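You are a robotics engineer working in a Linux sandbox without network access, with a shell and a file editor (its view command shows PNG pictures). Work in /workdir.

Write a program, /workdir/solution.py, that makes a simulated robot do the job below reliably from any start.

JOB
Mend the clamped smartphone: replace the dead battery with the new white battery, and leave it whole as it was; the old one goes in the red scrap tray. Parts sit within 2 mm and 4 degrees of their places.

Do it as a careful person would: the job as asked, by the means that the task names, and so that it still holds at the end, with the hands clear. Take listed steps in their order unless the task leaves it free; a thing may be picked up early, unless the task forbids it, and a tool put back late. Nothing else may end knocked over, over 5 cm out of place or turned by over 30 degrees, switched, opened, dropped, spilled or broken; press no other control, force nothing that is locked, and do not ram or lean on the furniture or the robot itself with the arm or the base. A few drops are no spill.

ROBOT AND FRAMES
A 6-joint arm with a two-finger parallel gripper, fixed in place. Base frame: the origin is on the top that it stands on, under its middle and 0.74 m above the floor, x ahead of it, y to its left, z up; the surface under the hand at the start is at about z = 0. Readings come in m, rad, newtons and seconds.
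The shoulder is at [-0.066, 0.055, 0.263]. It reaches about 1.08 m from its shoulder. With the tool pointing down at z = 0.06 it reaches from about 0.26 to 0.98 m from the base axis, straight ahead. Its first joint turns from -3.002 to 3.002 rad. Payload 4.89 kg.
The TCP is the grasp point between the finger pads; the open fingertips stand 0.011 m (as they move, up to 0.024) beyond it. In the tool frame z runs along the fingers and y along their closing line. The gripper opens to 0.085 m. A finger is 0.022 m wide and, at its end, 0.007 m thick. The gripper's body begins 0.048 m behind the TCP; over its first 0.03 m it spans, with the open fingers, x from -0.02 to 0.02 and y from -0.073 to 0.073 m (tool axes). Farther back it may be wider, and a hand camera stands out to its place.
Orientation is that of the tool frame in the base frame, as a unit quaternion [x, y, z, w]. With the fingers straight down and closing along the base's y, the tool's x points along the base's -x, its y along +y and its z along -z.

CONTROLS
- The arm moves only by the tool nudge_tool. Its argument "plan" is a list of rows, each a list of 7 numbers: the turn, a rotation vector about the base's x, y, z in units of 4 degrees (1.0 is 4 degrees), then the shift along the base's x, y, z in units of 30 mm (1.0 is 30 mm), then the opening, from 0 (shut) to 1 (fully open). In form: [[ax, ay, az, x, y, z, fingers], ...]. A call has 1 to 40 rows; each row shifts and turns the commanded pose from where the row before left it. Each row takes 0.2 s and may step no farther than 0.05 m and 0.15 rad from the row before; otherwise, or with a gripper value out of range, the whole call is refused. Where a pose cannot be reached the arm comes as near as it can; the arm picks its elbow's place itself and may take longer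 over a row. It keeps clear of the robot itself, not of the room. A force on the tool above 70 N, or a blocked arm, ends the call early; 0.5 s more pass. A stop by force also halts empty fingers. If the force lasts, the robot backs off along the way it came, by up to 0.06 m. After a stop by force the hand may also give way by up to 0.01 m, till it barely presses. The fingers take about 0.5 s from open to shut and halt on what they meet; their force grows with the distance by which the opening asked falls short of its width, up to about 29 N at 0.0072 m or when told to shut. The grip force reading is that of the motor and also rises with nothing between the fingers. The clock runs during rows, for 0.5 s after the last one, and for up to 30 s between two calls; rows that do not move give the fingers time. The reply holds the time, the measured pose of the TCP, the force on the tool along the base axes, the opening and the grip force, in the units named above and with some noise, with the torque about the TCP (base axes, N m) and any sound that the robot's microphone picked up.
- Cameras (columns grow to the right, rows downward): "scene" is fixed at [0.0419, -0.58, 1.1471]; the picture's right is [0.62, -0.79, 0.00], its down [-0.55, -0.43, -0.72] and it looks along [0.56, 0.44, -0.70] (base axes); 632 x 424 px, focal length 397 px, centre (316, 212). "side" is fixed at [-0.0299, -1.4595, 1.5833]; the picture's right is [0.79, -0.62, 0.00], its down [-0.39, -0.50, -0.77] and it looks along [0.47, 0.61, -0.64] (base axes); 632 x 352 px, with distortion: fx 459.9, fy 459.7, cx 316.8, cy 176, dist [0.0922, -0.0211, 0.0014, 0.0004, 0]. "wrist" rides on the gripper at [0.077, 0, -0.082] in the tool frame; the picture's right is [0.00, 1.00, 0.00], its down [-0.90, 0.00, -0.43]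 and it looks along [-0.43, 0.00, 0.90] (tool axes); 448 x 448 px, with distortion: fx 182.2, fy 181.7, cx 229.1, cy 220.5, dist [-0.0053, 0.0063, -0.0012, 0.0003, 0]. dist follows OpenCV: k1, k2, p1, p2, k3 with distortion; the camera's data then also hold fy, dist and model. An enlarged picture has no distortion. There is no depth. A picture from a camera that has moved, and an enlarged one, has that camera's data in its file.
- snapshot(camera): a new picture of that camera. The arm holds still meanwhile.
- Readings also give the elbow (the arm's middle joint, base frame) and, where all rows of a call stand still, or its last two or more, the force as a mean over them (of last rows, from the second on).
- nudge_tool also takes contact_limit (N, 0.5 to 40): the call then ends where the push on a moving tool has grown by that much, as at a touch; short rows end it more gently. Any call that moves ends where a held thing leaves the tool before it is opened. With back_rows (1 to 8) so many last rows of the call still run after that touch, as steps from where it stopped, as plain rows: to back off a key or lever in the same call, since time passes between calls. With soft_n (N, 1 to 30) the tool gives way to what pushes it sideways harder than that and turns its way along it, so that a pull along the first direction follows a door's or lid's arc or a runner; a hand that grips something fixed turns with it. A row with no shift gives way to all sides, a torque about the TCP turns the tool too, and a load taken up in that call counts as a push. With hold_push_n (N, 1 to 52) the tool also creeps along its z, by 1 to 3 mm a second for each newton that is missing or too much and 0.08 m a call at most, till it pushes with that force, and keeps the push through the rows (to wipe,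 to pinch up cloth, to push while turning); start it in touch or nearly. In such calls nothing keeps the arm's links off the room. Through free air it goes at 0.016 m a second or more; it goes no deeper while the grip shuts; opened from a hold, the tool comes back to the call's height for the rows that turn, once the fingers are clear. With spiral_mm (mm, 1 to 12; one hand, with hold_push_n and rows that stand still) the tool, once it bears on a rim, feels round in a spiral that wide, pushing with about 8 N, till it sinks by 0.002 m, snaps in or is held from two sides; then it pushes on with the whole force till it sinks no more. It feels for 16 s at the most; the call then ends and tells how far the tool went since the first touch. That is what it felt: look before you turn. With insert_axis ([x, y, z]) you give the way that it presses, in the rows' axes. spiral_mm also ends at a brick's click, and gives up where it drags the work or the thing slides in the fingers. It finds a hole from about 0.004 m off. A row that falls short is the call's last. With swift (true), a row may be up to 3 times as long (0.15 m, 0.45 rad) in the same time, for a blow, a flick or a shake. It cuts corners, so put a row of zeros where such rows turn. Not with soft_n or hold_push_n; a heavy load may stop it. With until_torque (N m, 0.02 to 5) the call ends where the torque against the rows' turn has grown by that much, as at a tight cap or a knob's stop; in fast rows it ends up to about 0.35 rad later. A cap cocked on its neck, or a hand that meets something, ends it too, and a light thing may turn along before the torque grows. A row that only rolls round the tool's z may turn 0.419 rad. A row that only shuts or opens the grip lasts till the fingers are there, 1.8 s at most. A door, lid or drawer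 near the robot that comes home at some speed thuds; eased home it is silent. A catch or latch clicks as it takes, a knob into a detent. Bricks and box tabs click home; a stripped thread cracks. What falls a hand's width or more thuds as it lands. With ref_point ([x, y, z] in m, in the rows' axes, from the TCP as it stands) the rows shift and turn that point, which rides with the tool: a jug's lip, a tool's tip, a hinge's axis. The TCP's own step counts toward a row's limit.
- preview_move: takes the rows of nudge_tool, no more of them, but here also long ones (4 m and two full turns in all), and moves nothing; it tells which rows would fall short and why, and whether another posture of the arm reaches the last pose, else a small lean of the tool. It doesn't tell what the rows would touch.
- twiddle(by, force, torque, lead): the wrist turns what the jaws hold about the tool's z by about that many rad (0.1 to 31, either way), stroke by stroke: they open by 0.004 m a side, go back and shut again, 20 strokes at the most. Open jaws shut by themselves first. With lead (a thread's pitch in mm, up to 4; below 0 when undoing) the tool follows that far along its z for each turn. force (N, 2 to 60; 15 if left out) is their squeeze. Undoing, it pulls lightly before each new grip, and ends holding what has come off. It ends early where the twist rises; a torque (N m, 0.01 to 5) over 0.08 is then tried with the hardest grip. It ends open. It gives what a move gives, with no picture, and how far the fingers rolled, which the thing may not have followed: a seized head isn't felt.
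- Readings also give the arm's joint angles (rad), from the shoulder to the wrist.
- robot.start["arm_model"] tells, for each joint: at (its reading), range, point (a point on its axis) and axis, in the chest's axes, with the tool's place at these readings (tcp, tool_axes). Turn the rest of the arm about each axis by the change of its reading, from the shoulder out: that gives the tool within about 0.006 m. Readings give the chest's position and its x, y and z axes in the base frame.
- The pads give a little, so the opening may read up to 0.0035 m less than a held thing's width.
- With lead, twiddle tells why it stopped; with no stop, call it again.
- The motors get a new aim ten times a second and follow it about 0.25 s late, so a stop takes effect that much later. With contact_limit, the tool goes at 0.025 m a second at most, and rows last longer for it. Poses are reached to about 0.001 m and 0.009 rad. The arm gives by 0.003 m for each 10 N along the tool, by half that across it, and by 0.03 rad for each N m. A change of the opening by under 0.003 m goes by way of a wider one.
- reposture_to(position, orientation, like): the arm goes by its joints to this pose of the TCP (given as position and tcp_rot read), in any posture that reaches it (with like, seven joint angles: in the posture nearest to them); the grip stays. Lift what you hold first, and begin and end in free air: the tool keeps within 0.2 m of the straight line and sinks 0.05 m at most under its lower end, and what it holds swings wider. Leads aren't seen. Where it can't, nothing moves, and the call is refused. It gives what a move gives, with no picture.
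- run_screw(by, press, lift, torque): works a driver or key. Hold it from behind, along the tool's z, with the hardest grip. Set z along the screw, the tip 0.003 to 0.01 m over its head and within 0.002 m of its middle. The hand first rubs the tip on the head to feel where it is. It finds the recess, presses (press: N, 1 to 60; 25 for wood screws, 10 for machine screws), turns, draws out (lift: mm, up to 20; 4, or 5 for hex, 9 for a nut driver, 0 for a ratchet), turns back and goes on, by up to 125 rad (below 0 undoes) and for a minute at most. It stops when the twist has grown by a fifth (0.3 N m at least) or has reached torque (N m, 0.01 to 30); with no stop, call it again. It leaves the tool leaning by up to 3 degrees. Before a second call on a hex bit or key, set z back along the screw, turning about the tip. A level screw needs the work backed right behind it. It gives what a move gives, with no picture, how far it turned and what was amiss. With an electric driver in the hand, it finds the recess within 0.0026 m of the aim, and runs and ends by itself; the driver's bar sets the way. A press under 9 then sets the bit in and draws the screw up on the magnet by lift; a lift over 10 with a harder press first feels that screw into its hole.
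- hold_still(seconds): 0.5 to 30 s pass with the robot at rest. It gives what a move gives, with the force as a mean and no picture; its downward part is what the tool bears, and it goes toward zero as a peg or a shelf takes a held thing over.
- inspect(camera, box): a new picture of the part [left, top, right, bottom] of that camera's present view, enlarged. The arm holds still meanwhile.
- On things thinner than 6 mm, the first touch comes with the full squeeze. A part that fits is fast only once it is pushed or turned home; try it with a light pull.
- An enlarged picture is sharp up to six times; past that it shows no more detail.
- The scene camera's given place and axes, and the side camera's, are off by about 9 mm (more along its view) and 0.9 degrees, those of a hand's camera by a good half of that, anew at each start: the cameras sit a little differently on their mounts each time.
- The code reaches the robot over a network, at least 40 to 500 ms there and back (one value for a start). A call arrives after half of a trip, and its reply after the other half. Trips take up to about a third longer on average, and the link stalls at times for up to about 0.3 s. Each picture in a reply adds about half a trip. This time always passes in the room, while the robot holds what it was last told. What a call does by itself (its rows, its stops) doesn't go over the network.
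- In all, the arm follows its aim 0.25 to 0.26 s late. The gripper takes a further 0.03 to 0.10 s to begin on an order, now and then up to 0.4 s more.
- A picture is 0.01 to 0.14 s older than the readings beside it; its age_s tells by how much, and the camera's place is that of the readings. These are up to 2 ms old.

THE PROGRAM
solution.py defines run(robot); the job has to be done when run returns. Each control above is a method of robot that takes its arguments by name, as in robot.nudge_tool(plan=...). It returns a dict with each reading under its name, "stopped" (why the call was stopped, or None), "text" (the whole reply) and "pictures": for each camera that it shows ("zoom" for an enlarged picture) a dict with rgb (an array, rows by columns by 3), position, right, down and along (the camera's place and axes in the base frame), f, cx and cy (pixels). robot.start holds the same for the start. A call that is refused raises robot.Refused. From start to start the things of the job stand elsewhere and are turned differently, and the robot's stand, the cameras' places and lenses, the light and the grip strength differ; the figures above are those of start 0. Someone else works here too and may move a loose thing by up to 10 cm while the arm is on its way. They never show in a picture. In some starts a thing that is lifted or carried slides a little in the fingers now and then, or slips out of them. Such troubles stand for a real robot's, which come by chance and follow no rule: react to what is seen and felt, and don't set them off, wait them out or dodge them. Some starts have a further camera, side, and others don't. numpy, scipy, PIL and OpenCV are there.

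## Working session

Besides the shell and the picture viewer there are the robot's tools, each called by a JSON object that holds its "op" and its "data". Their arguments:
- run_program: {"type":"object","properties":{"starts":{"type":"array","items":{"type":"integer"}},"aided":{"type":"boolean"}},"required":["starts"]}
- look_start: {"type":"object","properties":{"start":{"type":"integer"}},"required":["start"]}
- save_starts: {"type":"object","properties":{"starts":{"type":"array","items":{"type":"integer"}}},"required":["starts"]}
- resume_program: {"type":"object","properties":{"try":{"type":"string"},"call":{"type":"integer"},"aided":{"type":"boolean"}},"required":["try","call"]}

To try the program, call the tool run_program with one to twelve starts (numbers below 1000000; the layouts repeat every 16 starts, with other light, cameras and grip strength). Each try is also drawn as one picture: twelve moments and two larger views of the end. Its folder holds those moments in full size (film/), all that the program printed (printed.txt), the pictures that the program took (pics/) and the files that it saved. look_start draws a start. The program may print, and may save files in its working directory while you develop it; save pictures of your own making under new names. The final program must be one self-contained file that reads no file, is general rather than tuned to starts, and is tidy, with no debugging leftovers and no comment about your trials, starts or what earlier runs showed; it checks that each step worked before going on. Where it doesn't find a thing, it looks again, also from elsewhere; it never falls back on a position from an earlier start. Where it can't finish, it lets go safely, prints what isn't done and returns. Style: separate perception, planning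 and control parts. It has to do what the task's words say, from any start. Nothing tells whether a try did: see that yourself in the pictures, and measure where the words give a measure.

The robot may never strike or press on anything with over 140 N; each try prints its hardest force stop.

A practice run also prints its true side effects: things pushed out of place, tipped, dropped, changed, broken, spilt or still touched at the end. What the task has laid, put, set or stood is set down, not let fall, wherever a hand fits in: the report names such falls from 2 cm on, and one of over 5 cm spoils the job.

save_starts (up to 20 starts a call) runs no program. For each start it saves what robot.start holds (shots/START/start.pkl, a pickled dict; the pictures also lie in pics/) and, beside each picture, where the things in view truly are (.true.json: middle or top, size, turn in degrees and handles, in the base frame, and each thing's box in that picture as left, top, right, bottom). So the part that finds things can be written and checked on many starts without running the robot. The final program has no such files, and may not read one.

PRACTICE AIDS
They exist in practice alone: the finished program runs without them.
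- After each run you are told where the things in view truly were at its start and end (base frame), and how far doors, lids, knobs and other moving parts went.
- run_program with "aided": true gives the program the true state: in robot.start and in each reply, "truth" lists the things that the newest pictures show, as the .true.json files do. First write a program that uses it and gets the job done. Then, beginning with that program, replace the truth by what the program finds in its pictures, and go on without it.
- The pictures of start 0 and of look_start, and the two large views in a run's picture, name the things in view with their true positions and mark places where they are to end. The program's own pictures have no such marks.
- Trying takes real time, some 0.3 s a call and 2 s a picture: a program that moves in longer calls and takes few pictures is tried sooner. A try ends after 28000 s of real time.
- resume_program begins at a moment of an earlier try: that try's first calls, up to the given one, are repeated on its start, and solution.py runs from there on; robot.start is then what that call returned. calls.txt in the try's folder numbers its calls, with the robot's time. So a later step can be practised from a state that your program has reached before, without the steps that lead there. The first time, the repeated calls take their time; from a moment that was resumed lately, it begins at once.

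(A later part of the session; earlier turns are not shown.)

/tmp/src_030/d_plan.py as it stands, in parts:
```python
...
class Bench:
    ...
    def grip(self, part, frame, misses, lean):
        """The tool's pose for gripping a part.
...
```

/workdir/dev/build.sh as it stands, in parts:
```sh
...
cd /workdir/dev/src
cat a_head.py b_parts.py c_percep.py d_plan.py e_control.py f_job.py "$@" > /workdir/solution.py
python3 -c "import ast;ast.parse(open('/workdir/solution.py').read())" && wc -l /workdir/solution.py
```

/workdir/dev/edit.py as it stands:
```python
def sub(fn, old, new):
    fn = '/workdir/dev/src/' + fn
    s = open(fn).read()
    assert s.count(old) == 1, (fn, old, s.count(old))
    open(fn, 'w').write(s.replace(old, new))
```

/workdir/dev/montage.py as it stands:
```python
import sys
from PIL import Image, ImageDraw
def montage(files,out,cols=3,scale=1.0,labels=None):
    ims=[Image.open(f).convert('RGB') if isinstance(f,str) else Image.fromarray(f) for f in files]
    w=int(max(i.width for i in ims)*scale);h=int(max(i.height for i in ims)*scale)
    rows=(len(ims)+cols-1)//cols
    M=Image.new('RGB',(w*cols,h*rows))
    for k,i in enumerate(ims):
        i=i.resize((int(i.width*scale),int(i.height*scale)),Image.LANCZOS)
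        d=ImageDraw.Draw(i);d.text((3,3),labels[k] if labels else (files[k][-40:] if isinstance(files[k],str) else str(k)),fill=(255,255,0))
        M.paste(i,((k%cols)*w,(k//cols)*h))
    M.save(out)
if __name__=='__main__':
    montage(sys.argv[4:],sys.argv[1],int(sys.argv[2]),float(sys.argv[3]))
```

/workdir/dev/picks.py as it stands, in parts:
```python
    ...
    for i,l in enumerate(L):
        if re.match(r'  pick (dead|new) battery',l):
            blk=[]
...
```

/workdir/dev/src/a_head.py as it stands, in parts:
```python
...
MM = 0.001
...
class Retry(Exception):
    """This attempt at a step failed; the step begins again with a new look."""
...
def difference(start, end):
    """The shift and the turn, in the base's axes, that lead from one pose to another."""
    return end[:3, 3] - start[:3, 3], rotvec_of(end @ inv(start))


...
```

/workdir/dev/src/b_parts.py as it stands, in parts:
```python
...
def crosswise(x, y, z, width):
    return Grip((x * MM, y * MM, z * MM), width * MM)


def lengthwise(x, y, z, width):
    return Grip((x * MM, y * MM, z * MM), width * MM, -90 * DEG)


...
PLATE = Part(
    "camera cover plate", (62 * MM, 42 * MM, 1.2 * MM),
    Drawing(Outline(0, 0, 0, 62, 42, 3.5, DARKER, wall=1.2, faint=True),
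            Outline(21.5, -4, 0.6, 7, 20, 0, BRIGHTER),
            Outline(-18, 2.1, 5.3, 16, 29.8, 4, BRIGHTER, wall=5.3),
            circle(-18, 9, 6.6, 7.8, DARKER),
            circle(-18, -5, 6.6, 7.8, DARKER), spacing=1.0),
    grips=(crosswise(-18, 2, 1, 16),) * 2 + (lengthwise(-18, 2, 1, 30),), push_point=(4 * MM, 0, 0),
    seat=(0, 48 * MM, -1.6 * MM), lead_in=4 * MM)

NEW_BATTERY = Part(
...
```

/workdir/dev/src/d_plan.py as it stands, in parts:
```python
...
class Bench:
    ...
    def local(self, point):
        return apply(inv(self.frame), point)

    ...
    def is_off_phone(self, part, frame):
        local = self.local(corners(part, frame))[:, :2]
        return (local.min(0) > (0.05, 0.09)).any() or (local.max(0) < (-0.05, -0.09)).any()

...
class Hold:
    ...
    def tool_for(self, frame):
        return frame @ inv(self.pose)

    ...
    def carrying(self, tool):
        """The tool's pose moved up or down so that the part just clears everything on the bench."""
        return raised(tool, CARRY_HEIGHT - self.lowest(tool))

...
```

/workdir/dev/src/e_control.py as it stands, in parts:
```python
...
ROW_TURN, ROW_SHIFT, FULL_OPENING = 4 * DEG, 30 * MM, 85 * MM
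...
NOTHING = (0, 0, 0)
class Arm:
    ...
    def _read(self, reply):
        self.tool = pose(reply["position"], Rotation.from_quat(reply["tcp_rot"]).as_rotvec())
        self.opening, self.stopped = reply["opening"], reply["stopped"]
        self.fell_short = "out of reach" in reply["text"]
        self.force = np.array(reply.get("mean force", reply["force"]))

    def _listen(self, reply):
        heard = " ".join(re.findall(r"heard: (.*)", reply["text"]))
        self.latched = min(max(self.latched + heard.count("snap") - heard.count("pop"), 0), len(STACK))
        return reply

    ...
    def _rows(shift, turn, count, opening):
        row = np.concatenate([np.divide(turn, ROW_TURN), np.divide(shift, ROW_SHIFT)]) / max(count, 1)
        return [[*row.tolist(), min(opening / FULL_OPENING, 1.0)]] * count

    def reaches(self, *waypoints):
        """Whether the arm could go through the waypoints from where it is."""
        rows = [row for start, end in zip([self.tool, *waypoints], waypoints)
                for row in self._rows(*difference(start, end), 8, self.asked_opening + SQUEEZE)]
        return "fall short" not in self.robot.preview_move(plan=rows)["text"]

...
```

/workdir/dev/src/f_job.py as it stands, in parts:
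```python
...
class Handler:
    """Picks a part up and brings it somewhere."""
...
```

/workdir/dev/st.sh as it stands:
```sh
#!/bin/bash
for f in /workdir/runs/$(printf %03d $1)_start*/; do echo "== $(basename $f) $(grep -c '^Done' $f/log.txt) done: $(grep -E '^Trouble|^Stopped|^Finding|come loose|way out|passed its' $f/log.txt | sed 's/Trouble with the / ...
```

```bash
cd /workdir; dev/st.sh 58; python3 dev/picks.py 58 | awk '{print}' | cut -c1-140; grep -n -A32 "plate: FORCED DROP" runs/058_start284/log.txt | tail -34 | cut -c1-150
```

```text
== 058_start265 7 done: dead: DROP [159.  19.].|new: DROP [52. -1.].|
== 058_start267 7 done: plate: slip.|dead: DROP [139.  -8.].|new: DROP [ -9. -13.].|cover: DROP [-0. -6.].|
== 058_start278 7 done: cover: DROP [  75. -104.].|plate: DROP [31. 16.].|dead: DROP [138.  -5.].|2 dead: met.|new: DROP [59. -8.].|plate: DROP [-21.  52.].|plate: it cannot be seen in the fingers.|
== 058_start284 4 done: dead: DROP [148.  15.].|dead: slip.|dead: moved.|new: DROP [58. -0.].|new: slip.|plate: DROP [184. -88.].|plate: slip.|plate: met.|plate: a move was stopped (stopped in row 11: the force on t|plate: met.|plate: a move was stopped (stopped in row 13: the force on t|plate: a move was stopped (stopped in row 12: the force on t|plate: a move was stopped (stopped in row 11: the force on t|plate: a move was stopped (stopped in row 12: the force on t|way out [ 12.14 -38.11   0.  ]|7 plate: met.|way out [ 12.67 -37.94   0.  ]|7 plate: met.|way out [ 7.39 39.31  0.  ]|2 plate: met.|plate: a move was stopped (stopped in row 13: the force on t|plate: slip.|plate: met.|Stopped: no attempt to fit the plate worked. Not done: fit t|
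== 058_start286 7 done: cover: DROP [47. -7.].|new: DROP [41.  1.].|
== 058_start287 7 done: dead: DROP [ 94. -78.].|new: DROP [40.  7.].|2 new: met.|new: slip.|new: a move was stopped (stopped in row 15: the force on the|cover: DROP [ 95. -20.].|
== 058_start288 7 done: dead: DROP [122. -31.].|new: DROP [65. 11.].|new: slip.|2 new: it lies badly in the fingers.|new: slip.|plate: slip.|plate: noclose.|2 plate: met.|plate: noclose.|2 plate: met.|plate: noclose.|way out [-40.    -0.15   0.  ]|
== 058_start289 7 done: cover: DROP [ 48. -66.].|dead: DROP [89. 24.].|new: DROP [19. -6.].|
== 058_start290 7 done: dead: DROP [52. -2.].|new: DROP [101.   1.].|new: moved.|
== 058_start291 7 done: cover: DROP [ 39. -41.].|dead: DROP [150. -41.].|new: DROP [12. -5.].|cover: DROP [  8. -14.].|
== 058_start292 7 done: cover: DROP [ 61. -82.].|plate: DROP [37.  3.].|dead: DROP [149. -36.].|new: DROP [  2. -10.].|new: moved.|new: slip.|plate: DROP [ 59. -20.].|
== 058_start293 7 done: cover: DROP [70. -8.].|plate: DROP [92. -9.].|dead: DROP [206.  -2.].|new: DROP [51. -1.].|2 plate: met.|plate: DROP [194. -64.].|cover: DROP [19. -8.].|
58/265 new [92, 7, 12] -20 [-15, 6] [-8 0 -4] -90 m 0 ['0.3'] [('71.0', 0), ('71.0', 0)] OK
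58/267 dead [98, -9, 15] -1 [-22, 0] [-8 0 -4] -90 m 0 ['-0.1'] [('71.5', 0), ('71.5', 1)] OK
58/267 new [67, 3, 10] 0 [12, 0] [-8 0 -4] -90 m 0 ['-0.5'] [('71.1', 0), ('71.1', 1)] OK
58/278 dead [87, -6, 7] -1 [-5, 0] [ 0 0 -4] 0 m 0 ['10.5'] [] the fingers met someth
58/278 dead [87, -6, 7] -1 [-5, 0] [ 0 0 -4] 0 m 1 ['10.5'] [] the fingers met someth
58/278 dead [88, -6, 7] 0 [-5, 0] [-8 0 -4] -90 m 2 ['-0.3'] [('71.1', 0), ('71.1', 1)] OK
58/278 new [97, -3, 8] 0 [-6, 0] [-8 0 -4] -90 m 0 ['-0.4'] [('71.5', 0), ('71.5', 1)] OK
58/284 dead [91, -2, 15] 1 [-23, -1] [-8 0 -4] -90 m 0 ['0.2'] [('71.5', 0), ('71.5', 1)] OK
58/284 new [92, 4, 8] -9 [-5, 1] [-8 0 -4] -90 m 0 ['0.1'] [('71.8', 0), ('71.8', 1)] OK
58/286 new [73, 10, 10] -9 [9, 0] [-8 0 -4] -90 m 0 ['-0.1'] [('71.3', 0), ('71.3', 1)] OK
58/287 dead [67, -47, 10] 0 [12, 0] [-8 0 -4] -90 m 0 ['-0.2'] [('71.4', 0), ('71.4', 0)] OK
58/287 new [75, 25, 11] 13 [4, -1] [ 0 0 -4] 0 m 0 ['12.4'] [] the fingers met someth
58/287 new [75, 25, 11] 13 [4, -1] [ 0 0 -4] 0 m 1 ['12.2'] [] the fingers met someth
58/287 new [76, 25, 11] 13 [4, 0] [-8 0 -4] -90 m 2 ['-0.1'] [('71.9', 0), ('71.9', 1)] it slipped out of the 
58/287 new [75, 25, 11] 13 [4, 0] [-15 0 -4] -90 m 4 ['-0.0'] [('71.7', 0), ('71.7', 1)] OK
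58/288 dead [82, -28, 11] -6 [4, 0] [ 0 0 -4] 0 m 0 ['0.1'] [('55.1', 0), ('55.1', 0)] OK
58/288 new [105, 25, 12] -14 [-16, 4] [-8 0 -4] -90 m 0 ['-0.5'] [('71.9', 2), ('71.9', 3)] OK
58/288 new [0, -38, 34] -1 [0, 6] [ 0 25 -4] 0 m 0 ['0.4'] [('55.1', 0), ('55.1', 0)] OK
58/288 new [0, -38, 34] -1 [0, 7] [ 0 25 -4] 0 m 0 ['0.2'] [('55.7', 0), ('55.2', 0)] OK
58/288 new [8, -124, 15] -1 [0, -17] [ 0 0 -4] 0 m 0 ['-0.2'] [('55.7', 0), ('55.7', 1)] OK
58/289 dead [71, 5, 9] 0 [10, 0] [-8 0 -4] -90 m 0 ['0.5'] [('71.1', 0), ('71.1', 1)] OK
58/289 new [59, 5, 19] 0 [31, 0] [-8 0 -4] -90 m 0 ['0.3'] [('71.7', 0), ('71.7', 3)] OK
58/290 new [138, 1, 14] 3 [-18, 1] [-8 0 -4] -90 m 0 ['-0.3'] [('71.3', 0), ('71.3', 0)] OK
58/291 dead [118, -33, 16] -1 [0, -7] [ 0 0 -4] 0 m 0 ['0.4'] [('55.6', 0), ('55.6', 0)] OK
58/291 new [57, 12, 20] 0 [32, 0] [-8 0 -4] -90 m 0 ['0.5'] [('71.8', 2), ('71.8', 1)] OK
58/292 dead [70, -16, 10] -6 [10, 0] [-8 0 -4] -90 m 0 ['-0.3'] [('71.2', 0), ('71.2', 0)] OK
58/292 new [72, -2, 10] -14 [9, 0] [-8 0 -4] -90 m 0 ['-0.5'] [('71.2', 0), ('71.2', 0)] OK
58/293 new [92, 7, 10] 17 [8, 0] [-8 0 -4] -90 m 0 ['-0.2'] [('71.2', 0), ('71.2', 0)] OK
256:Trouble with the camera cover plate: FORCED DROP at [184. -88.].
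257-  recover  t=523.6 call=440 cpu=42
258-    fingers 27 -> 26.5 ff 0.1 F [0.08 0.04 0.14] z 67.7
259-  locate camera cover plate t=526.8 call=442 cpu=42
260-    search v78 camera cover plate n3 r0.02: q 0.69 [ 203.04 -108.21    1.05] yaw 179.63 tilt [ 0.58 -3.19]
261-    sight camera cover plate: NONE
262-    search v79 camera cover plate n4 r0.14: q 1.00 [ 239.19 -113.09    0.06] yaw -0.87 tilt [-1.27  0.16]
263-    sight camera cover plate: v80 q 0.96 [ 239.07 -112.91    1.63] yaw -0.79 tilt [-0.04  0.11] TRUE [0.543, 0.116, 0.004] -1.0 tilt 0
264-  pick camera cover plate t=537.7 call=452 cpu=47
265-    grip [-18.   2.   1.] 0 misses 0
266-    spots [array([ 213., -180.]), array([ 273., -180.]), array([325., -76.])]
267-    sight camera cover plate: v81 q 1.00 [ 239.2  -113.14    1.45] yaw -0.76 tilt [0.19 0.28] TRUE [0.543, 0.116, 0.004] -1.0 tilt 0
268-    feel short 0.4 lateral [ 0.36 -0.13] F [-0.18 -0.26 -0.02]
269-    fingers 13 -> 14.8 ff 6.8 F [ 0.3  -0.13 -0.21] z 26.9
270-    fingers 6 -> 14.8 ff 32.4 F [ 0.06 -0.25  0.02] z 26.9
271-    sight camera cover plate: v82 q 0.96 [ 240.51 -112.72   43.31] yaw -0.80 tilt [0.   0.15] TRUE [0.544, 0.117, 0.045] -1.0 tilt 0
272-    held [-0.36 -0.71  0.3 ] [0.38 0.46 0.2 ] ff 32.3
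273-  seat  t=562.5 call=474 cpu=47
274-      [565.8] [47.14  4.3  67.3 ] yaw -0.21 tilt [ 0.16 -0.  ] F [ 0.  -0.8  0.3] T [0.03, 0.0, 0.01] o 0.0048  stopped in row 13: the held thing 
275-Trouble with the camera cover plate: it slipped out of the fingers.
276-  recover  t=565.8 call=476 cpu=47
277-    fingers 25 -> 24.9 ff 0.1 F [-0.04 -0.23  0.04] z 67.6
278-  locate camera cover plate t=569.2 call=478 cpu=47
279-    search v83 camera cover plate n3 r0.02: q 0.43 [68.48  2.87 53.44] yaw 0.98 tilt [-3.97  0.52]
280-    sight camera cover plate: NONE
281-    search v84 camera cover plate n4 r0.14: q 0.96 [65.81 -4.75  6.6 ] yaw 17.34 tilt [4.02 0.31]
282-    sight camera cover plate: v85 q 0.97 [65.31 -4.82  8.47] yaw 17.64 tilt [5.63 0.08] TRUE [0.37, 0.225, 0.01] 18.0 tilt 5
283-  pick camera cover plate t=580.5 call=488 cpu=52
284-    grip [-18.   2.   1.] -90 misses 0
285-    spots [array([ 245., -115.]), array([ 245., -179.]), array([ 305., -111.])]
286-    sight camera cover plate: v86 q 0.99 [65.56 -5.15  8.56] yaw 17.70 tilt [5.74 0.01] TRUE [0.37, 0.225, 0.01] 18.0 tilt 5
287-      [597.0] [52.56 -8.49 49.8 ] yaw -72.15 tilt [ 6.14 -0.77] F [ 0.1 -0.1  2.6] T [0.08, 0.03, -0.02] o 0.0439  stopped in row 2: the force on 
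288-    feel short 15.3 lateral [-0.73 -0.  ] F [ 0.1 -0.1  2.6]
```

```bash
cd /workdir; sed -n '289,$p' runs/058_start284/log.txt | grep -E "grip|sight camera|feel|way out|Trouble|stopped" | awk '/sight/{s=$0; next} /grip/{sub(/.*q /,"",s); sub(/TRUE.*/,"",s); printf "\n%s %s", $0, s; next} /Trouble/{sub(/.*plate: /,""); printf " => %s", substr($0,1,22); next} /feel/{printf " feel %s",$3; next} /way out/{printf "\n%s",$0}' | tr -s ' ' | cut -c1-150; python3 dev/sv.py 58_284 85 86 104 120
```

```text
 => the fingers met someth
 grip [-18. 2. 1.] 0 misses 1 0.97 [65.5 -4.76 8.37] yaw 17.66 tilt [5.63 0.02] => a move was stopped (st
 grip [-18. 2. 1.] 0 misses 2 0.97 [65.47 -4.71 8.47] yaw 17.65 tilt [5.62 0.08] feel 16.5 => the fingers met someth
 grip [-18. 2. 1.] -90 misses 3 0.98 [65.47 -4.65 8.38] yaw 17.64 tilt [5.62 0.1 ] => a move was stopped (st
 grip [-18. 2. 1.] 0 misses 4 0.98 [65.51 -4.5 8.37] yaw 17.66 tilt [5.65 0.1 ] => a move was stopped (st
 grip [-18. 2. 1.] 0 misses 5 0.98 [65.32 -4.51 8.46] yaw 17.64 tilt [5.61 0.1 ] => a move was stopped (st
 grip [-18. 2. 1.] -90 misses 6 0.98 [65.5 -4.64 8.35] yaw 17.65 tilt [5.64 0.04] => a move was stopped (st
 way out [ 12.14 -38.11 0. ] feel 5.6
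 grip [-18. 2. 1.] 0 misses 8 0.99 [ 67.8 -10.33 6.83] yaw 18.53 tilt [ 9.34 -0.07] feel 10.8 => the fingers met someth
 grip [-18. 2. 1.] -90 misses 9 1.00 [ 67.84 -10.56 7.1 ] yaw 18.48 tilt [ 9.27 -0.08] feel 13.1 => the fingers met someth
 grip [-18. 2. 1.] 0 misses 10 0.99 [ 67.91 -10.44 7. ] yaw 18.50 tilt [ 9.28 -0.05] feel 10.7 => the fingers met someth
 grip [-18. 2. 1.] 0 misses 11 0.99 [ 67.94 -10.52 6.92] yaw 18.49 tilt [ 9.28 -0.1 ] feel 10.7 => the fingers met someth
 grip [-18. 2. 1.] -90 misses 12 1.00 [ 67.79 -10.39 6.86] yaw 18.49 tilt [ 9.27 -0.08] feel 13.4 => the fingers met someth
 grip [-18. 2. 1.] 0 misses 13 0.98 [ 67.79 -10.43 6.81] yaw 18.47 tilt [ 9.26 -0.09] feel 10.5 => the fingers met someth
 grip [-18. 2. 1.] 0 misses 14 0.99 [ 68.06 -10.27 6.84] yaw 18.49 tilt [ 9.29 -0.07] feel 10.4 => the fingers met someth
 way out [ 12.67 -37.94 0. ] feel 6.8
 grip [-18. 2. 1.] 0 misses 16 0.99 [ 70.11 -15.5 6.87] yaw 19.38 tilt [ 8.89 -0.03] feel 11.2 => the fingers met someth
 grip [-18. 2. 1.] 0 misses 17 0.98 [ 69.96 -15.63 6.69] yaw 19.37 tilt [ 8.86 -0.09] feel 10.9 => the fingers met someth
 grip [-18. 2. 1.] -90 misses 18 1.00 [ 70.16 -15.46 6.87] yaw 19.36 tilt [ 8.86 -0.07] feel 9.0 => the fingers met someth
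 grip [-18. 2. 1.] 0 misses 19 0.99 [ 70.22 -15.52 6.6 ] yaw 19.36 tilt [ 8.85 -0.08] feel 10.9 => the fingers met someth
 grip [-18. 2. 1.] 0 misses 20 0.98 [ 70.07 -15.31 6.77] yaw 19.37 tilt [ 8.88 -0.09] feel 10.9 => the fingers met someth
 grip [-18. 2. 1.] -90 misses 21 0.99 [ 70.18 -15.64 6.69] yaw 19.37 tilt [ 8.87 -0.08] feel 7.5 => the fingers met someth
 grip [-18. 2. 1.] 0 misses 22 1.00 [ 70.2 -15.28 6.82] yaw 19.36 tilt [ 8.83 -0.09] feel 10.6 => the fingers met someth
 way out [ 7.39 39.31 0. ] feel 12.1
 grip [-18. 2. 1.] -90 misses 24 0.98 [ 69.48 -15.26 6.45] yaw 18.71 tilt [ 8.98 -0.08] feel 5.3 => the fingers met someth
 grip [-18. 2. 1.] 0 misses 25 0.98 [ 69.45 -15.48 6.55] yaw 18.71 tilt [ 8.97 -0.11] feel 11.2 => the fingers met someth
 grip [-18. 2. 1.] 0 misses 26 0.99 [ 69.47 -15.62 6.79] yaw 18.73 tilt [ 9.02 -0.09] => a move was stopped (st
 grip [-18. 2. 1.] -90 misses 27 0.99 [ 69.34 -15.57 6.72] yaw 18.70 tilt [ 8.96 -0.08] feel -0.2 feel 3.9
 grip [-18. 2. 1.] 0 misses 0 0.96 [ 245.45 -116.08 1.8 ] yaw 0.25 tilt [-0.02 0.08] feel -0.0 => it slipped out of the 
 grip [-18. 2. 1.] 0 misses 0 0.88 [86.63 -5.05 4.22] yaw -1.47 tilt [-4.53 0.35] feel 5.6 => the fingers met someth
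```

View /tmp/m.png

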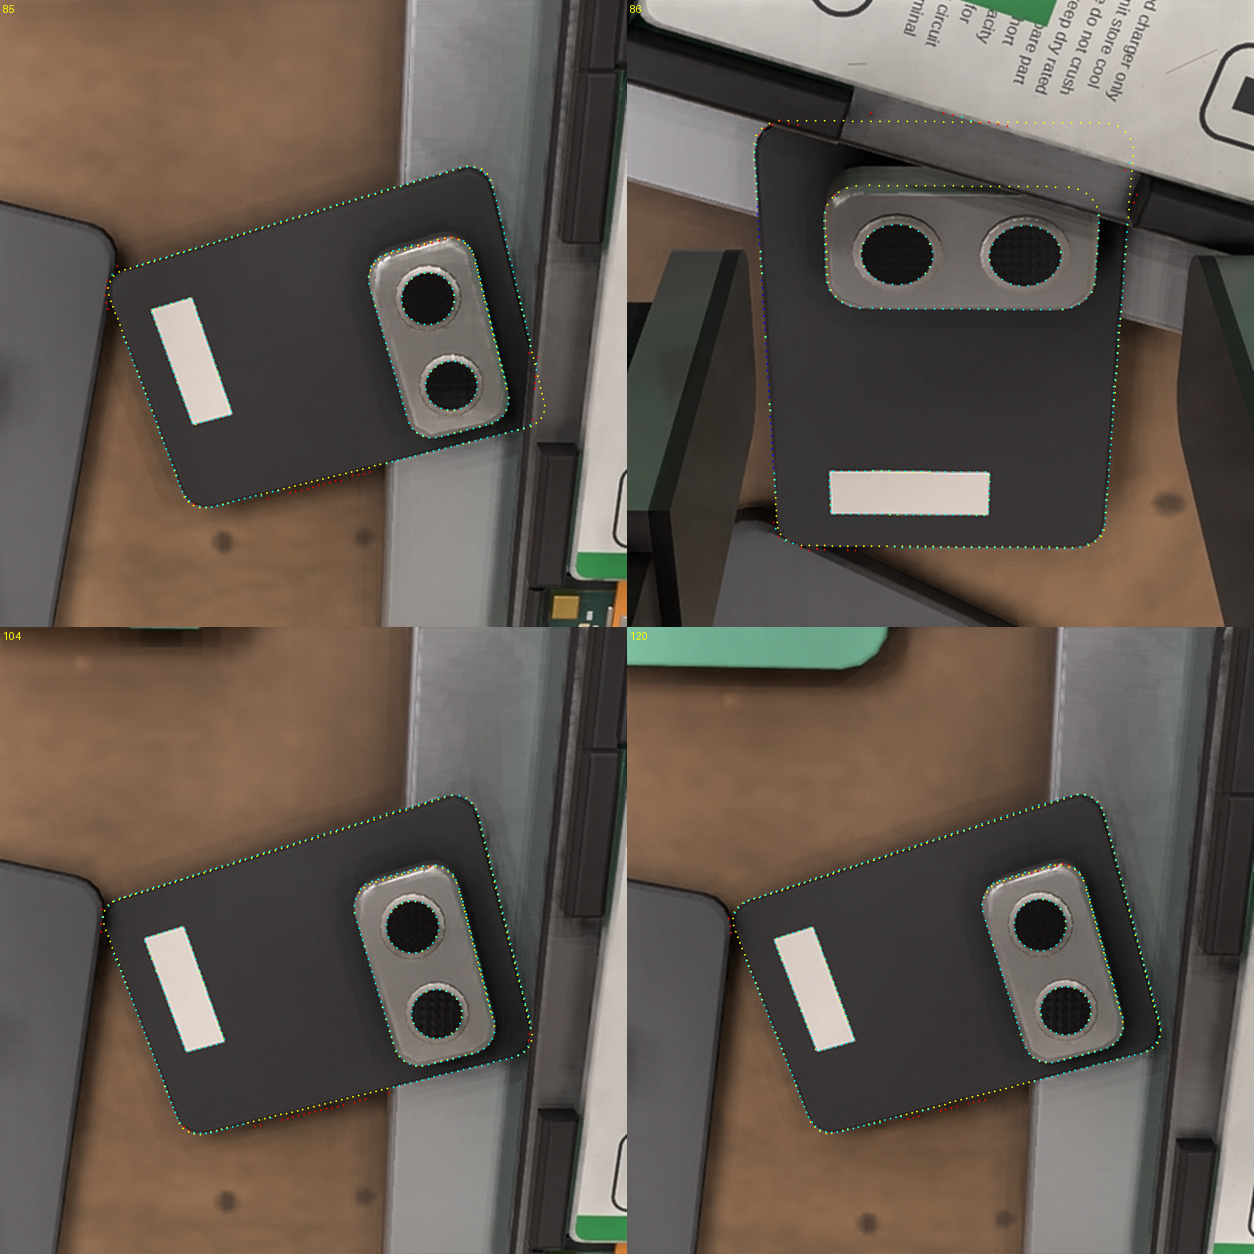

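```bash
cd /workdir; for r in 058_start284 058_start288; do grep -A7 "way out" runs/$r/log.txt | cut -c1-200; done; grep -n "hold_push" runs/058_start284/calls.txt | cut -c1-600 | head -3; echo; grep -E "grip|sight camera|feel|way out|Trouble|fingers" runs/058_start288/log.txt | sed -n '/plate: it slipped/,$p' | awk '/sight/{s=$0; next} /grip/{sub(/.*q /,"",s); sub(/TRUE.*/,"",s); printf "\n%s %s", $0, s; next} /Trouble/{sub(/.*plate: /,""); printf " => %s", substr($0,1,22); next} /feel/{printf " feel %s",$3; next} /fingers/{printf " f%s",$4} /way out/{printf "\n%s",$0}' | tr -s ' ' | cut -c1-170
```

```text
    way out [ 12.14 -38.11   0.  ]
      [712.9] [66.23  7.63 33.3 ] yaw -0.21 tilt [ 0.16 -0.  ] F [-0.3  0.2  0.8] T [0.04, 0.02, -0.03] o 0.0043  stopped in row 18: the force on the tool changed by as much  
    feel short 5.6 lateral [-1.65  0.19] F [-0.3  0.2  0.8]
      [715.5] [ 73.67 -13.75  31.6 ] yaw -0.21 tilt [ 0.57 -0.24] F [0.  0.6 2.6] T [0.03, 0.01, -0.01] o 0.0038  stopped in row 10: the force on the tool changed by as much  
  locate camera cover plate t=717.3 call=628 cpu=55
    search v95 camera cover plate n3 r0.02: q 0.99 [ 67.8  -10.33   6.83] yaw 18.53 tilt [ 9.34 -0.07]
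    sight camera cover plate: v96 q 0.99 [ 67.8  -10.33   6.83] yaw 18.53 tilt [ 9.34 -0.07] TRUE [0.372, 0.219, 0.009] 19.0 tilt 9
  pick camera cover plate t=720.1 call=632 cpu=56
--
    way out [ 12.67 -37.94   0.  ]
      [875.6] [68.54  1.34 32.7 ] yaw 0.11 tilt [-0.08 -0.08] F [0.8 0.2 1.5] T [0.01, 0.06, -0.05] o 0.004  stopped in row 17: the force on the tool changed by as much  
    feel short 6.8 lateral [-0.84 -0.06] F [0.8 0.2 1.5]
      [878.2] [ 76.49 -21.95  31.4 ] yaw -0.05 tilt [ 0.08 -0.24] F [-0.1  0.7  1.5] T [0.01, -0.01, 0.03] o 0.004  stopped in row 11: the force on the tool changed by as much  
  locate camera cover plate t=880.2 call=791 cpu=59
    search v111 camera cover plate n3 r0.02: q 0.99 [ 70.11 -15.5    6.87] yaw 19.38 tilt [ 8.89 -0.03]
    sight camera cover plate: v112 q 0.99 [ 70.11 -15.5    6.87] yaw 19.38 tilt [ 8.89 -0.03] TRUE [0.375, 0.214, 0.009] 20.0 tilt 9
  pick camera cover plate t=883.0 call=795 cpu=61
--
    way out [ 7.39 39.31  0.  ]
      [1035.2] [ 71.59 -23.96  37.4 ] yaw 0.11 tilt [-0.16 -0.  ] F [0.1 0.3 1. ] T [0.02, 0.02, -0.04] o 0.0034  stopped in row 9: the force on the tool changed by as much a 
    feel short 12.1 lateral [-0.    0.34] F [0.1 0.3 1. ]
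      [1036.4] [ 72.88 -19.25  36.  ] yaw 0.11 tilt [-0.    0.32] F [0.6 0.  0.5] T [-0.02, -0.02, 0.03] o 0.0034  stopped in row 4: the force on the tool changed by as much a 
  locate camera cover plate t=1038.2 call=952 cpu=64
    sight camera cover plate: v127 q 0.98 [ 69.48 -15.26   6.45] yaw 18.71 tilt [ 8.98 -0.08] TRUE [0.374, 0.214, 0.009] 19.0 tilt 9
  pick camera cover plate t=1040.8 call=956 cpu=64
    grip [-18.   2.   1.] -90 misses 24
    way out [-40.    -0.15   0.  ]
      [794.0] [-38.52  48.61  55.8 ] yaw -0.17 tilt [ 0.32 -0.16] F [-0.6 -0.6  1.6] T [0.01, 0.01, -0.01] o 0.0049  stopped in row 13: the force on the tool changed by as much  
    feel short 9.2 lateral [-0.21 -0.29] F [-0.6 -0.6  1.6]
  locate camera cover plate t=799.3 call=615 cpu=68
    search v98 camera cover plate n3 r0.02: q 0.98 [-64.59  47.86   7.58] yaw -1.04 tilt [-10.76   0.31]
    sight camera cover plate: v99 q 0.98 [-64.59  47.86   7.58] yaw -1.04 tilt [-10.76   0.31] TRUE [0.339, 0.328, 0.009] -1.0 tilt 11
  pick camera cover plate t=802.4 call=619 cpu=70
    grip [-18.   2.   1.] 0 misses 8

 => it slipped out of the f24.8
 grip [-18. 2. 1.] -90 misses 0 1.00 [-46.86 42.94 20.83] yaw 0.20 tilt [-36.55 0.27] feel 0.1 f40.5 f40.5 => the fingers did not cl f45.7
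 grip [-18. 2. 1.] 0 misses 1 1.00 [-47.51 44.41 20.52] yaw 0.18 tilt [-36.17 0.23] feel 4.0 => the fingers met someth f35.0
 grip [-18. 2. 1.] 0 misses 2 1.00 [-47.4 44.27 20.47] yaw 0.17 tilt [-36.16 0.29] feel 4.3 => the fingers met someth f35.0
 grip [-18. 2. 1.] -90 misses 3 1.00 [-47.3 44.39 20.53] yaw 0.17 tilt [-36.17 0.29] feel -0.4 f40.8 f40.8 => the fingers did not cl f45.4
 grip [-18. 2. 1.] 0 misses 4 1.00 [-48. 46.35 20.21] yaw 0.32 tilt [-35.75 0.15] feel 3.8 => the fingers met someth f35.3
 grip [-18. 2. 1.] 0 misses 5 1.00 [-48.08 46.35 20.14] yaw 0.31 tilt [-35.72 0.2 ] feel 4.1 => the fingers met someth f34.8
 grip [-18. 2. 1.] -90 misses 6 1.00 [-47.82 46.23 20.49] yaw 0.31 tilt [-35.76 0.19] feel 0.3 f40.7 f40.7 => the fingers did not cl f45.7
 way out [-40. -0.15 0. ] feel 9.2
 grip [-18. 2. 1.] 0 misses 8 0.98 [-64.59 47.86 7.58] yaw -1.04 tilt [-10.76 0.31] feel 0.5 f14.7 f14.7 feel 3.9 f24.9 feel 5.1
 grip [ 0. -8. 3.5] 0 misses 0 0.98 [-0.3 48.27 30.34] yaw -0.07 tilt [-0.9 -1.54] feel -0.3 f30.8 f30.8 feel 2.6 f40.9 feel 5.1
```

```bash
cd /workdir/dev; python3 - <<'EOF'
from edit import sub
sub('b_parts.py','''    grips=(crosswise(-18, 2, 1, 16),) * 2 + (lengthwise(-18, 2, 1, 30),), push_point=(4 * MM, 0, 0),
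    seat=(0, 48 * MM, -1.6 * MM), lead_in=4 * MM)
''','''    grips=(crosswise(-18, 2, 1, 16), crosswise(-18, 2, 1, 16), lengthwise(-12, 2, 1, 30), lengthwise(4, 0, -3, 42),
           crosswise(-18, -7, 1, 16), crosswise(-18, 11, 1, 16), lengthwise(-20, 2, 1, 30)),
    push_point=(4 * MM, 0, 0), seat=(0, 48 * MM, -1.6 * MM), lead_in=4 * MM)
''')
EOF
cat > src/x10.py <<'EOF'


# stress test: let the plate fall near the phone, several times
_carry = Handler.carry
_drop = {'n': 0}
def _c(self, frame):
    if 'rng' not in _drop:
        _drop['rng'] = np.random.default_rng(int(abs(sum(self.arm.robot.start['position'])) * 1e5))
    rng, part, arm = _drop['rng'], self.hold.part, self.arm
    target = self.hold.carrying(self.hold.tool_for(frame))
    shift, turn = difference(arm.tool, target)
    off = self.finder.bench.is_off_phone(part, frame)
    if part is PLATE and _drop['n'] < 3 and (not off or _drop['n'] == 0) and self.hold.grip.turn == 0 and norm(shift) > 0.12 and arm.reaches(target):
        _drop['n'] += 1
        length = norm(shift)
        d = rng.uniform(0.03, 0.11)
        if not off: d = length - d
        n = max(int(d / 0.02), 1)
        rows = arm._rows(shift * d / length, turn * d / length, n, arm.asked_opening)
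        arm.asked_opening = self.hold.grip.width + 6 * MM
        rows[-1] = rows[-1][:6] + [arm.asked_opening / FULL_OPENING]
        rows += arm._rows(shift / length * 0.02, NOTHING, 1, arm.asked_opening) + arm._rows(NOTHING, NOTHING, 2, arm.asked_opening)
        arm._read(arm._listen(arm.robot.nudge_tool(plan=rows)))
        self.finder.places[part], self.hold = arm.tool @ self.hold.pose, None
        raise Retry(f"FORCED DROP at {np.round(self.finder.bench.local(arm.tool[:3, 3])[:2] * 1000)}")
    return _carry(self, frame)
Handler.carry = _c
EOF
sed -i "s/r'  pick (dead|new) battery'/r'  pick (dead|new|camera) '/" picks.py
./build.sh z_debug.py x10.py
```

```text
1412 /workdir/solution.py
```

{"op": "run_program", "data": {"starts": [284,288,294,295,296,297,298,299], "aided": true}}

```text
start 284: the program ran to its end; ended at 630 s after 549 calls; force stops 0; side effects: none; picture: runs/059_start284/film.png
truly, at the start (base frame, m): white battery middle [0.452, 0.252, 0.017], turned -13.0 degrees; camera cover plate middle [0.304, 0.278, 0.032], turned 0.0 degrees; green back cover middle [0.304, 0.23, 0.036], turned 0.0 degrees; red scrap tray top [0.588, 0.274, 0.003], turned -8.0 degrees; battery rest middle [0.45, 0.246, 0.007], turned -13.0 degrees; red scrap tray middle [0.588, 0.274, 0.012], turned -8.0 degrees; leaflet middle [0.331, 0.494, 0.133], turned -5.0 degrees; steel tweezers middle [0.724, 0.505, 0.002], turned 20.0 degrees
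truly, at the end (base frame, m): white battery middle [0.304, 0.225, 0.028], turned 0.0 degrees; camera cover plate middle [0.304, 0.278, 0.032], turned 0.0 degrees; green back cover middle [0.304, 0.23, 0.036], turned 0.0 degrees; dead battery middle [0.588, 0.275, 0.007], turned -8.0 degrees; red scrap tray top [0.588, 0.274, 0.003], turned -8.0 degrees; battery rest middle [0.45, 0.246, 0.007], turned -13.0 degrees; red scrap tray middle [0.588, 0.274, 0.012], turned -8.0 degrees; leaflet middle [0.331, 0.494, 0.133], turned -5.0 degrees

start 288: the program ran to its end; ended at 499 s after 400 calls; force stops 0; side effects: none; picture: runs/059_start288/film.png
truly, at the start (base frame, m): white battery middle [0.557, 0.326, 0.017], turned -16.0 degrees; camera cover plate middle [0.404, 0.328, 0.032], turned 0.0 degrees; green back cover middle [0.404, 0.28, 0.036], turned 0.0 degrees; red scrap tray top [0.73, 0.222, 0.003], turned -32.0 degrees
truly, at the end (base frame, m): white battery middle [0.404, 0.275, 0.028], turned 0.0 degrees; camera cover plate middle [0.404, 0.328, 0.032], turned 0.0 degrees; green back cover middle [0.404, 0.28, 0.036], turned 0.0 degrees; dead battery middle [0.73, 0.222, 0.007], turned -31.0 degrees; red scrap tray top [0.73, 0.222, 0.003], turned -32.0 degrees; battery rest middle [0.555, 0.32, 0.007], turned -16.0 degrees; red scrap tray middle [0.73, 0.222, 0.012], turned -32.0 degrees; leaflet middle [0.304, 0.515, 0.133], turned 8.0 degrees

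start 294: the program ran to its end; ended at 1325 s after 885 calls; force stops 1, the hardest at 70 N; side effects: none; picture: runs/059_start294/film.png
truly, at the start (base frame, m): white battery middle [0.45, 0.186, 0.017], turned 0.0 degrees; camera cover plate middle [0.304, 0.228, 0.032], turned 0.0 degrees; green back cover middle [0.304, 0.18, 0.036], turned 0.0 degrees; red scrap tray top [0.632, 0.19, 0.003], turned 12.0 degrees; leaflet middle [0.242, 0.416, 0.133], turned 7.0 degrees; battery rest middle [0.45, 0.18, 0.007], turned 0.0 degrees
truly, at the end (base frame, m): white battery middle [0.304, 0.175, 0.028], turned 0.0 degrees; camera cover plate middle [0.304, 0.228, 0.032], turned 0.0 degrees; green back cover middle [0.304, 0.18, 0.036], turned 0.0 degrees; dead battery middle [0.631, 0.19, 0.007], turned 13.0 degrees; red scrap tray top [0.632, 0.19, 0.003], turned 12.0 degrees; battery rest middle [0.45, 0.18, 0.007], turned 0.0 degrees; red scrap tray middle [0.632, 0.19, 0.012], turned 12.0 degrees; leaflet middle [0.242, 0.416, 0.133], turned 7.0 degrees

start 295: the program ran to its end; ended at 736 s after 628 calls; force stops 0; side effects: none; picture: runs/059_start295/film.png
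truly, at the start (base frame, m): white battery middle [0.411, 0.277, 0.017], turned -14.0 degrees; camera cover plate middle [0.254, 0.328, 0.032], turned 0.0 degrees; green back cover middle [0.254, 0.28, 0.036], turned 0.0 degrees; red scrap tray top [0.56, 0.203, 0.003], turned -20.0 degrees; leaflet middle [0.313, 0.531, 0.133], turned -10.0 degrees; battery rest middle [0.41, 0.271, 0.007], turned -14.0 degrees
truly, at the end (base frame, m): white battery middle [0.254, 0.275, 0.028], turned 0.0 degrees; camera cover plate middle [0.254, 0.328, 0.032], turned 0.0 degrees; green back cover middle [0.254, 0.28, 0.036], turned 0.0 degrees; dead battery middle [0.56, 0.203, 0.007], turned -19.0 degrees; red scrap tray top [0.56, 0.203, 0.003], turned -20.0 degrees; battery rest middle [0.41, 0.271, 0.007], turned -14.0 degrees; red scrap tray middle [0.56, 0.203, 0.012], turned -20.0 degrees; leaflet middle [0.313, 0.531, 0.133], turned -10.0 degrees

start 296: the program ran to its end; ended at 674 s after 440 calls; force stops 0; side effects: none; picture: runs/059_start296/film.png
truly, at the start (base frame, m): white battery middle [0.278, -0.358, 0.017], turned -64.0 degrees; camera cover plate middle [0.328, -0.204, 0.032], turned -90.0 degrees; green back cover middle [0.28, -0.204, 0.036], turned -90.0 degrees; red scrap tray top [0.239, -0.523, 0.003], turned -79.0 degrees; red scrap tray middle [0.239, -0.523, 0.012], turned -79.0 degrees; battery rest middle [0.272, -0.361, 0.007], turned -64.0 degrees
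truly, at the end (base frame, m): white battery middle [0.275, -0.204, 0.028], turned -90.0 degrees; camera cover plate middle [0.328, -0.204, 0.032], turned -90.0 degrees; green back cover middle [0.28, -0.204, 0.036], turned -90.0 degrees; dead battery middle [0.239, -0.524, 0.007], turned -79.0 degrees; red scrap tray top [0.239, -0.523, 0.003], turned -79.0 degrees; battery rest middle [0.272, -0.361, 0.007], turned -64.0 degrees; leaflet middle [0.486, -0.295, 0.133], turned -93.0 degrees; red scrap tray middle [0.239, -0.523, 0.012], turned -79.0 degrees

start 297: the program ran to its end; ended at 1048 s after 648 calls; force stops 0; side effects: none; picture: runs/059_start297/film.png
truly, at the start (base frame, m): white battery middle [0.403, 0.305, 0.017], turned -32.0 degrees; camera cover plate middle [0.254, 0.328, 0.032], turned 0.0 degrees; green back cover middle [0.254, 0.28, 0.036], turned 0.0 degrees; red scrap tray top [0.591, 0.336, 0.003], turned -26.0 degrees; battery rest middle [0.4, 0.299, 0.007], turned -32.0 degrees; leaflet middle [0.182, 0.533, 0.133], turned 12.0 degrees; red scrap tray middle [0.591, 0.336, 0.012], turned -26.0 degrees; steel tweezers middle [0.674, 0.555, 0.002], turned 20.0 degrees
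truly, at the end (base frame, m): white battery middle [0.254, 0.275, 0.028], turned 0.0 degrees; camera cover plate middle [0.254, 0.328, 0.032], turned 0.0 degrees; green back cover middle [0.254, 0.28, 0.036], turned 0.0 degrees; dead battery middle [0.592, 0.336, 0.007], turned -26.0 degrees; red scrap tray top [0.591, 0.336, 0.003], turned -26.0 degrees; battery rest middle [0.4, 0.299, 0.007], turned -32.0 degrees; red scrap tray middle [0.591, 0.336, 0.012], turned -26.0 degrees; leaflet middle [0.182, 0.533, 0.133], turned 12.0 degrees

start 298: the program ran to its end; ended at 629 s after 476 calls; force stops 0; side effects: none; picture: runs/059_start298/film.png
truly, at the start (base frame, m): white battery middle [0.438, 0.265, 0.017], turned -32.0 degrees; green back cover middle [0.303, 0.28, 0.036], turned 0.0 degrees; red scrap tray top [0.627, 0.327, 0.003], turned -30.0 degrees; red scrap tray middle [0.627, 0.327, 0.012], turned -30.0 degrees; battery rest middle [0.435, 0.26, 0.007], turned -32.0 degrees
truly, at the end (base frame, m): white battery middle [0.303, 0.275, 0.028], turned 0.0 degrees; camera cover plate middle [0.303, 0.328, 0.032], turned 0.0 degrees; green back cover middle [0.303, 0.28, 0.036], turned 0.0 degrees; dead battery middle [0.628, 0.326, 0.007], turned -30.0 degrees; red scrap tray top [0.627, 0.327, 0.003], turned -30.0 degrees; battery rest middle [0.435, 0.26, 0.007], turned -32.0 degrees; red scrap tray middle [0.627, 0.327, 0.012], turned -30.0 degrees; leaflet middle [0.263, 0.508, 0.133], turned 10.0 degrees

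start 299: the program ran to its end; ended at 489 s after 389 calls; force stops 0; side effects: none; picture: runs/059_start299/film.png
truly, at the start (base frame, m): white battery middle [0.556, 0.263, 0.017], turned -7.0 degrees; camera cover plate middle [0.404, 0.278, 0.032], turned 0.0 degrees; green back cover middle [0.404, 0.23, 0.036], turned 0.0 degrees; red scrap tray top [0.723, 0.231, 0.003], turned -7.0 degrees; leaflet middle [0.459, 0.497, 0.133], turned -4.0 degrees; battery rest middle [0.556, 0.257, 0.007], turned -7.0 degrees
truly, at the end (base frame, m): white battery middle [0.404, 0.225, 0.028], turned 0.0 degrees; camera cover plate middle [0.404, 0.278, 0.032], turned 0.0 degrees; green back cover middle [0.404, 0.23, 0.036], turned 0.0 degrees; dead battery middle [0.723, 0.231, 0.007], turned -8.0 degrees; red scrap tray top [0.723, 0.231, 0.003], turned -7.0 degrees; battery rest middle [0.555, 0.257, 0.007], turned -7.0 degrees; red scrap tray middle [0.723, 0.231, 0.012], turned -7.0 degrees; leaflet middle [0.459, 0.497, 0.133], turned -4.0 degrees
```

```bash
cd /workdir; dev/st.sh 59; python3 dev/picks.py 59 | cut -c1-130; grep -n -B8 -A3 "passed its" runs/059_start294/log.txt | cut -c1-190
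```

```text
== 059_start284 7 done: plate: DROP [ 77. -16.].|dead: slip.|plate: moved.|plate: DROP [26.  6.].|2 plate: met.|plate: DROP [ 2. 35.].|
== 059_start288 7 done: plate: DROP [-114.   36.].|plate: moved.|dead: slip.|dead: noclose.|plate: DROP [-94.  65.].|
== 059_start294 7 done: plate: DROP [ 77. -28.].|2 plate: met.|new: slip.|2 new: met.|plate: DROP [36.  6.].|plate: met.|plate: a move was stopped (stopped in row 13: the force on t|plate: moved.|plate: a move was stopped (stopped in row 12: the force on t|plate: a move was stopped (stopped in row 14: the force on t|plate: a move was stopped (stopped in row 12: the force on t|plate: moved.|way out [19.99 34.65  0.  ]|[747.3] [ 34.86 -20.39  54.4 ] yaw -0.03 tilt [0.24 0.|plate: a move was stopped (stopped in row 12: the force on t|plate: a move was stopped (stopped in row 13: the force on t|plate: moved.|plate: a move was stopped (stopped in row 12: the force on t|plate: a move was stopped (stopped in row 14: the force on t|plate: met.|plate: moved.|plate: it cannot be seen in the fingers.|plate: DROP [ 36. -16.].|2 plate: met.|
== 059_start295 7 done: plate: DROP [ 44. -19.].|dead: slip.|plate: DROP [37. -5.].|plate: it cannot be seen in the fingers.|plate: DROP [38. 54.].|2 plate: met.|plate: moved.|
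== 059_start296 7 done: plate: DROP [44. -5.].|plate: DROP [12. 17.].|plate: DROP [-10.  43.].|
== 059_start297 7 done: plate: DROP [ 89. -17.].|2 plate: met.|plate: DROP [34. 17.].|2 plate: met.|plate: moved.|plate: DROP [ 5. 37.].|plate: slip.|plate: a move was stopped (stopped in row 12: the force on t|
== 059_start298 7 done: plate: DROP [ 74. -14.].|plate: slip.|plate: DROP [31. 14.].|plate: DROP [49. -0.].|
== 059_start299 7 done: plate: DROP [-22. -13.].|plate: moved.|plate: DROP [-16.  29.].|
59/284 camera [68, 7, 7] -1 [10, 0] [-12 2 1] -90 m 0 ['0.3'] [('28.6', 1), ('28.6', 2)] OK
59/284 camera [74, -24, 8] 1 [5, 0] [-18 2 1] 0 m 0 ['11.8'] [] the fingers met someth
59/284 camera [74, -24, 8] 1 [5, 0] [-18 2 1] 0 m 1 ['11.6'] [] the fingers met someth
59/284 camera [74, -24, 8] 1 [5, 0] [-12 2 1] -90 m 2 ['-0.1'] [('28.7', 1), ('28.7', 0)] OK
59/284 camera [66, 11, 8] 0 [11, 0] [-12 2 1] -90 m 0 ['0.3'] [('28.8', 0), ('28.8', 0)] OK
59/288 dead [6, -11, 33] 0 [-5, 0] [-21 0 -4] -90 m 2 ['0.6'] [('69.9', 10), ('62.7', 6)] the fingers did not cl
59/288 dead [7, -12, 33] 0 [-6, 0] [ 0 08 -4 ] 0 m 3 ['0.2'] [('55.5', 0), ('55.5', 0)] OK
59/294 camera [79, -8, 8] 0 [4, 0] [-18 2 1] 0 m 0 ['4.1'] [] the fingers met someth
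59/294 camera [79, -8, 8] 0 [4, 0] [-18 2 1] 0 m 1 ['5.6'] [] the fingers met someth
59/294 camera [79, -8, 8] 0 [4, 0] [-12 2 1] -90 m 2 ['-0.5'] [('28.8', 0), ('28.8', 0)] OK
59/294 new [84, -3, 6] -1 [-4, 0] [ 0 0 -4] 0 m 0 ['6.6'] [] the fingers met someth
59/294 new [84, -3, 6] -1 [-4, -1] [ 0 0 -4] 0 m 1 ['6.1'] [] the fingers met someth
59/294 new [84, -4, 7] -1 [-4, 0] [-8 0 -4] -90 m 2 ['-0.4'] [('71.5', 0), ('71.5', 1)] OK
59/294 camera [42, -12, 9] -180 [5, -1] [-18 2 1] 180 m 0 ['7.8'] [] the fingers met someth
59/294 camera [41, -12, 10] 180 [6, -1] [-18 11 1] 180 m 12 ['7.3'] [] the fingers met someth
59/294 camera [41, -14, 12] -178 [8, -2] [-20 2 1] 90 m 13 [] [] it is no longer where 
59/294 camera [42, -13, 11] -179 [8, -2] [-12 2 1] 90 m 14 ['-0.2'] [('29.1', 0), ('29.1', 0)] OK
59/294 camera [77, -44, 8] 16 [4, 0] [-18 2 1] 0 m 0 ['10.5'] [] the fingers met someth
59/294 camera [77, -44, 8] 16 [4, 0] [-18 2 1] 0 m 1 ['10.8'] [] the fingers met someth
59/294 camera [77, -44, 8] 17 [4, 0] [-12 2 1] -90 m 2 ['0.2'] [('29.0', 0), ('29.0', 0)] OK
59/295 dead [180, -73, 17] -13 [8, -14] [ 0 0 -4] 0 m 0 ['-0.5'] [('56.0', 0), ('55.3', 0)] OK
59/295 camera [41, -25, 11] -179 [9, -3] [-12 2 1] 90 m 0 ['-0.4'] [('29.1', 2), ('29.1', 1)] OK
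59/295 camera [201, -168, 4] 148 [5, -3] [-12 2 1] -90 m 0 ['-0.1'] [('28.5', 0), ('28.5', 0)] OK
59/296 camera [70, -15, 7] 8 [9, 0] [-12 2 1] -90 m 0 ['-0.3'] [('28.7', 0), ('28.7', 0)] OK
59/296 camera [71, 18, 6] -1 [10, 0] [-12 2 1] -90 m 0 ['-0.5'] [('28.7', 1), ('28.7', 0)] OK
59/297 camera [74, 2, 8] -2 [4, 0] [-18 2 1] 0 m 0 ['11.5'] [] the fingers met someth
59/297 camera [74, 2, 8] -2 [4, 0] [-18 2 1] 0 m 1 ['11.5'] [] the fingers met someth
59/297 camera [75, 1, 8] -2 [5, 0] [-12 2 1] -90 m 2 ['0.3'] [('28.7', 0), ('28.7', 0)] OK
59/297 camera [42, -2, 11] -179 [5, 0] [-18 2 1] 180 m 0 ['5.5'] [] the fingers met someth
59/297 camera [42, -2, 11] -179 [4, 0] [-18 2 1] 180 m 1 ['4.9'] [] the fingers met someth
59/297 camera [42, -3, 11] -176 [4, -3] [-12 2 1] 90 m 2 ['0.2'] [('29.7', 0), ('29.1', 1)] OK
59/297 camera [65, 30, 8] -1 [11, 0] [-12 2 1] -90 m 0 ['-0.1'] [('28.9', 0), ('28.9', 0)] it slipped out of the 
59/297 camera [69, 17, 8] 5 [5, 0] [-12 2 1] -90 m 2 ['-0.3'] [('28.8', 0), ('28.8', 0)] OK
59/298 camera [66, 13, 7] 4 [11, 0] [-12 2 1] -90 m 0 ['0.5'] [('28.7', 0), ('28.7', 0)] it slipped out of the 
59/298 camera [70, 21, 7] 9 [9, 0] [ 4 0 -3] -90 m 1 ['0.1'] [('40.8', 0), ('40.8', 0)] OK
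59/298 camera [80, -12, 13] 3 [-7, 0] [-12 2 1] -90 m 0 ['-0.3'] [('28.7', 0), ('28.7', 0)] OK
59/298 camera [89, -25, 11] 3 [-19, -1] [-12 2 1] -90 m 0 ['-0.5'] [('28.8', 1), ('28.8', 0)] OK
295-    sight camera cover plate: NONE
296-Trouble with the camera cover plate: it is no longer where it was.
297-  recover  t=722.9 call=497 cpu=40
298-    fingers 49 -> 49.2 ff 0.1 F [-0.18 -0.03  0.12] z 40.9
299-  locate camera cover plate t=729.3 call=499 cpu=40
300-    search v81 camera cover plate n3 r0.02: q 0.77 [ 42.66 -10.85   2.27] yaw -179.99 tilt [-1.34 -4.15]
301-    sight camera cover plate: v82 q 0.77 [ 42.66 -10.85   2.27] yaw -179.99 tilt [-1.34 -4.15] TRUE [0.381, 0.163, 0.008] 0.0 tilt 9
302-    way out [19.99 34.65  0.  ]
303:      [747.3] [ 34.86 -20.39  54.4 ] yaw -0.03 tilt [0.24 0.08] F [ 0.1 -1.1  0.8] T [0.01, 0.0, 0.01] o 0.0035  stopped in row 12: the force on the tool passed its limit at 
304:Trouble with the camera cover plate: a move was stopped (stopped in row 12: the force on the tool passed its limit at 70 N (the readings are from after the stop); the commanded pose is n
305-  recover  t=747.3 call=510 cpu=43
306-    fingers 8 -> 7.8 ff 0.2 F [-0.08 -0.08 -0.15] z 54.5
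307-  locate camera cover plate t=751.0 call=512 cpu=43
```

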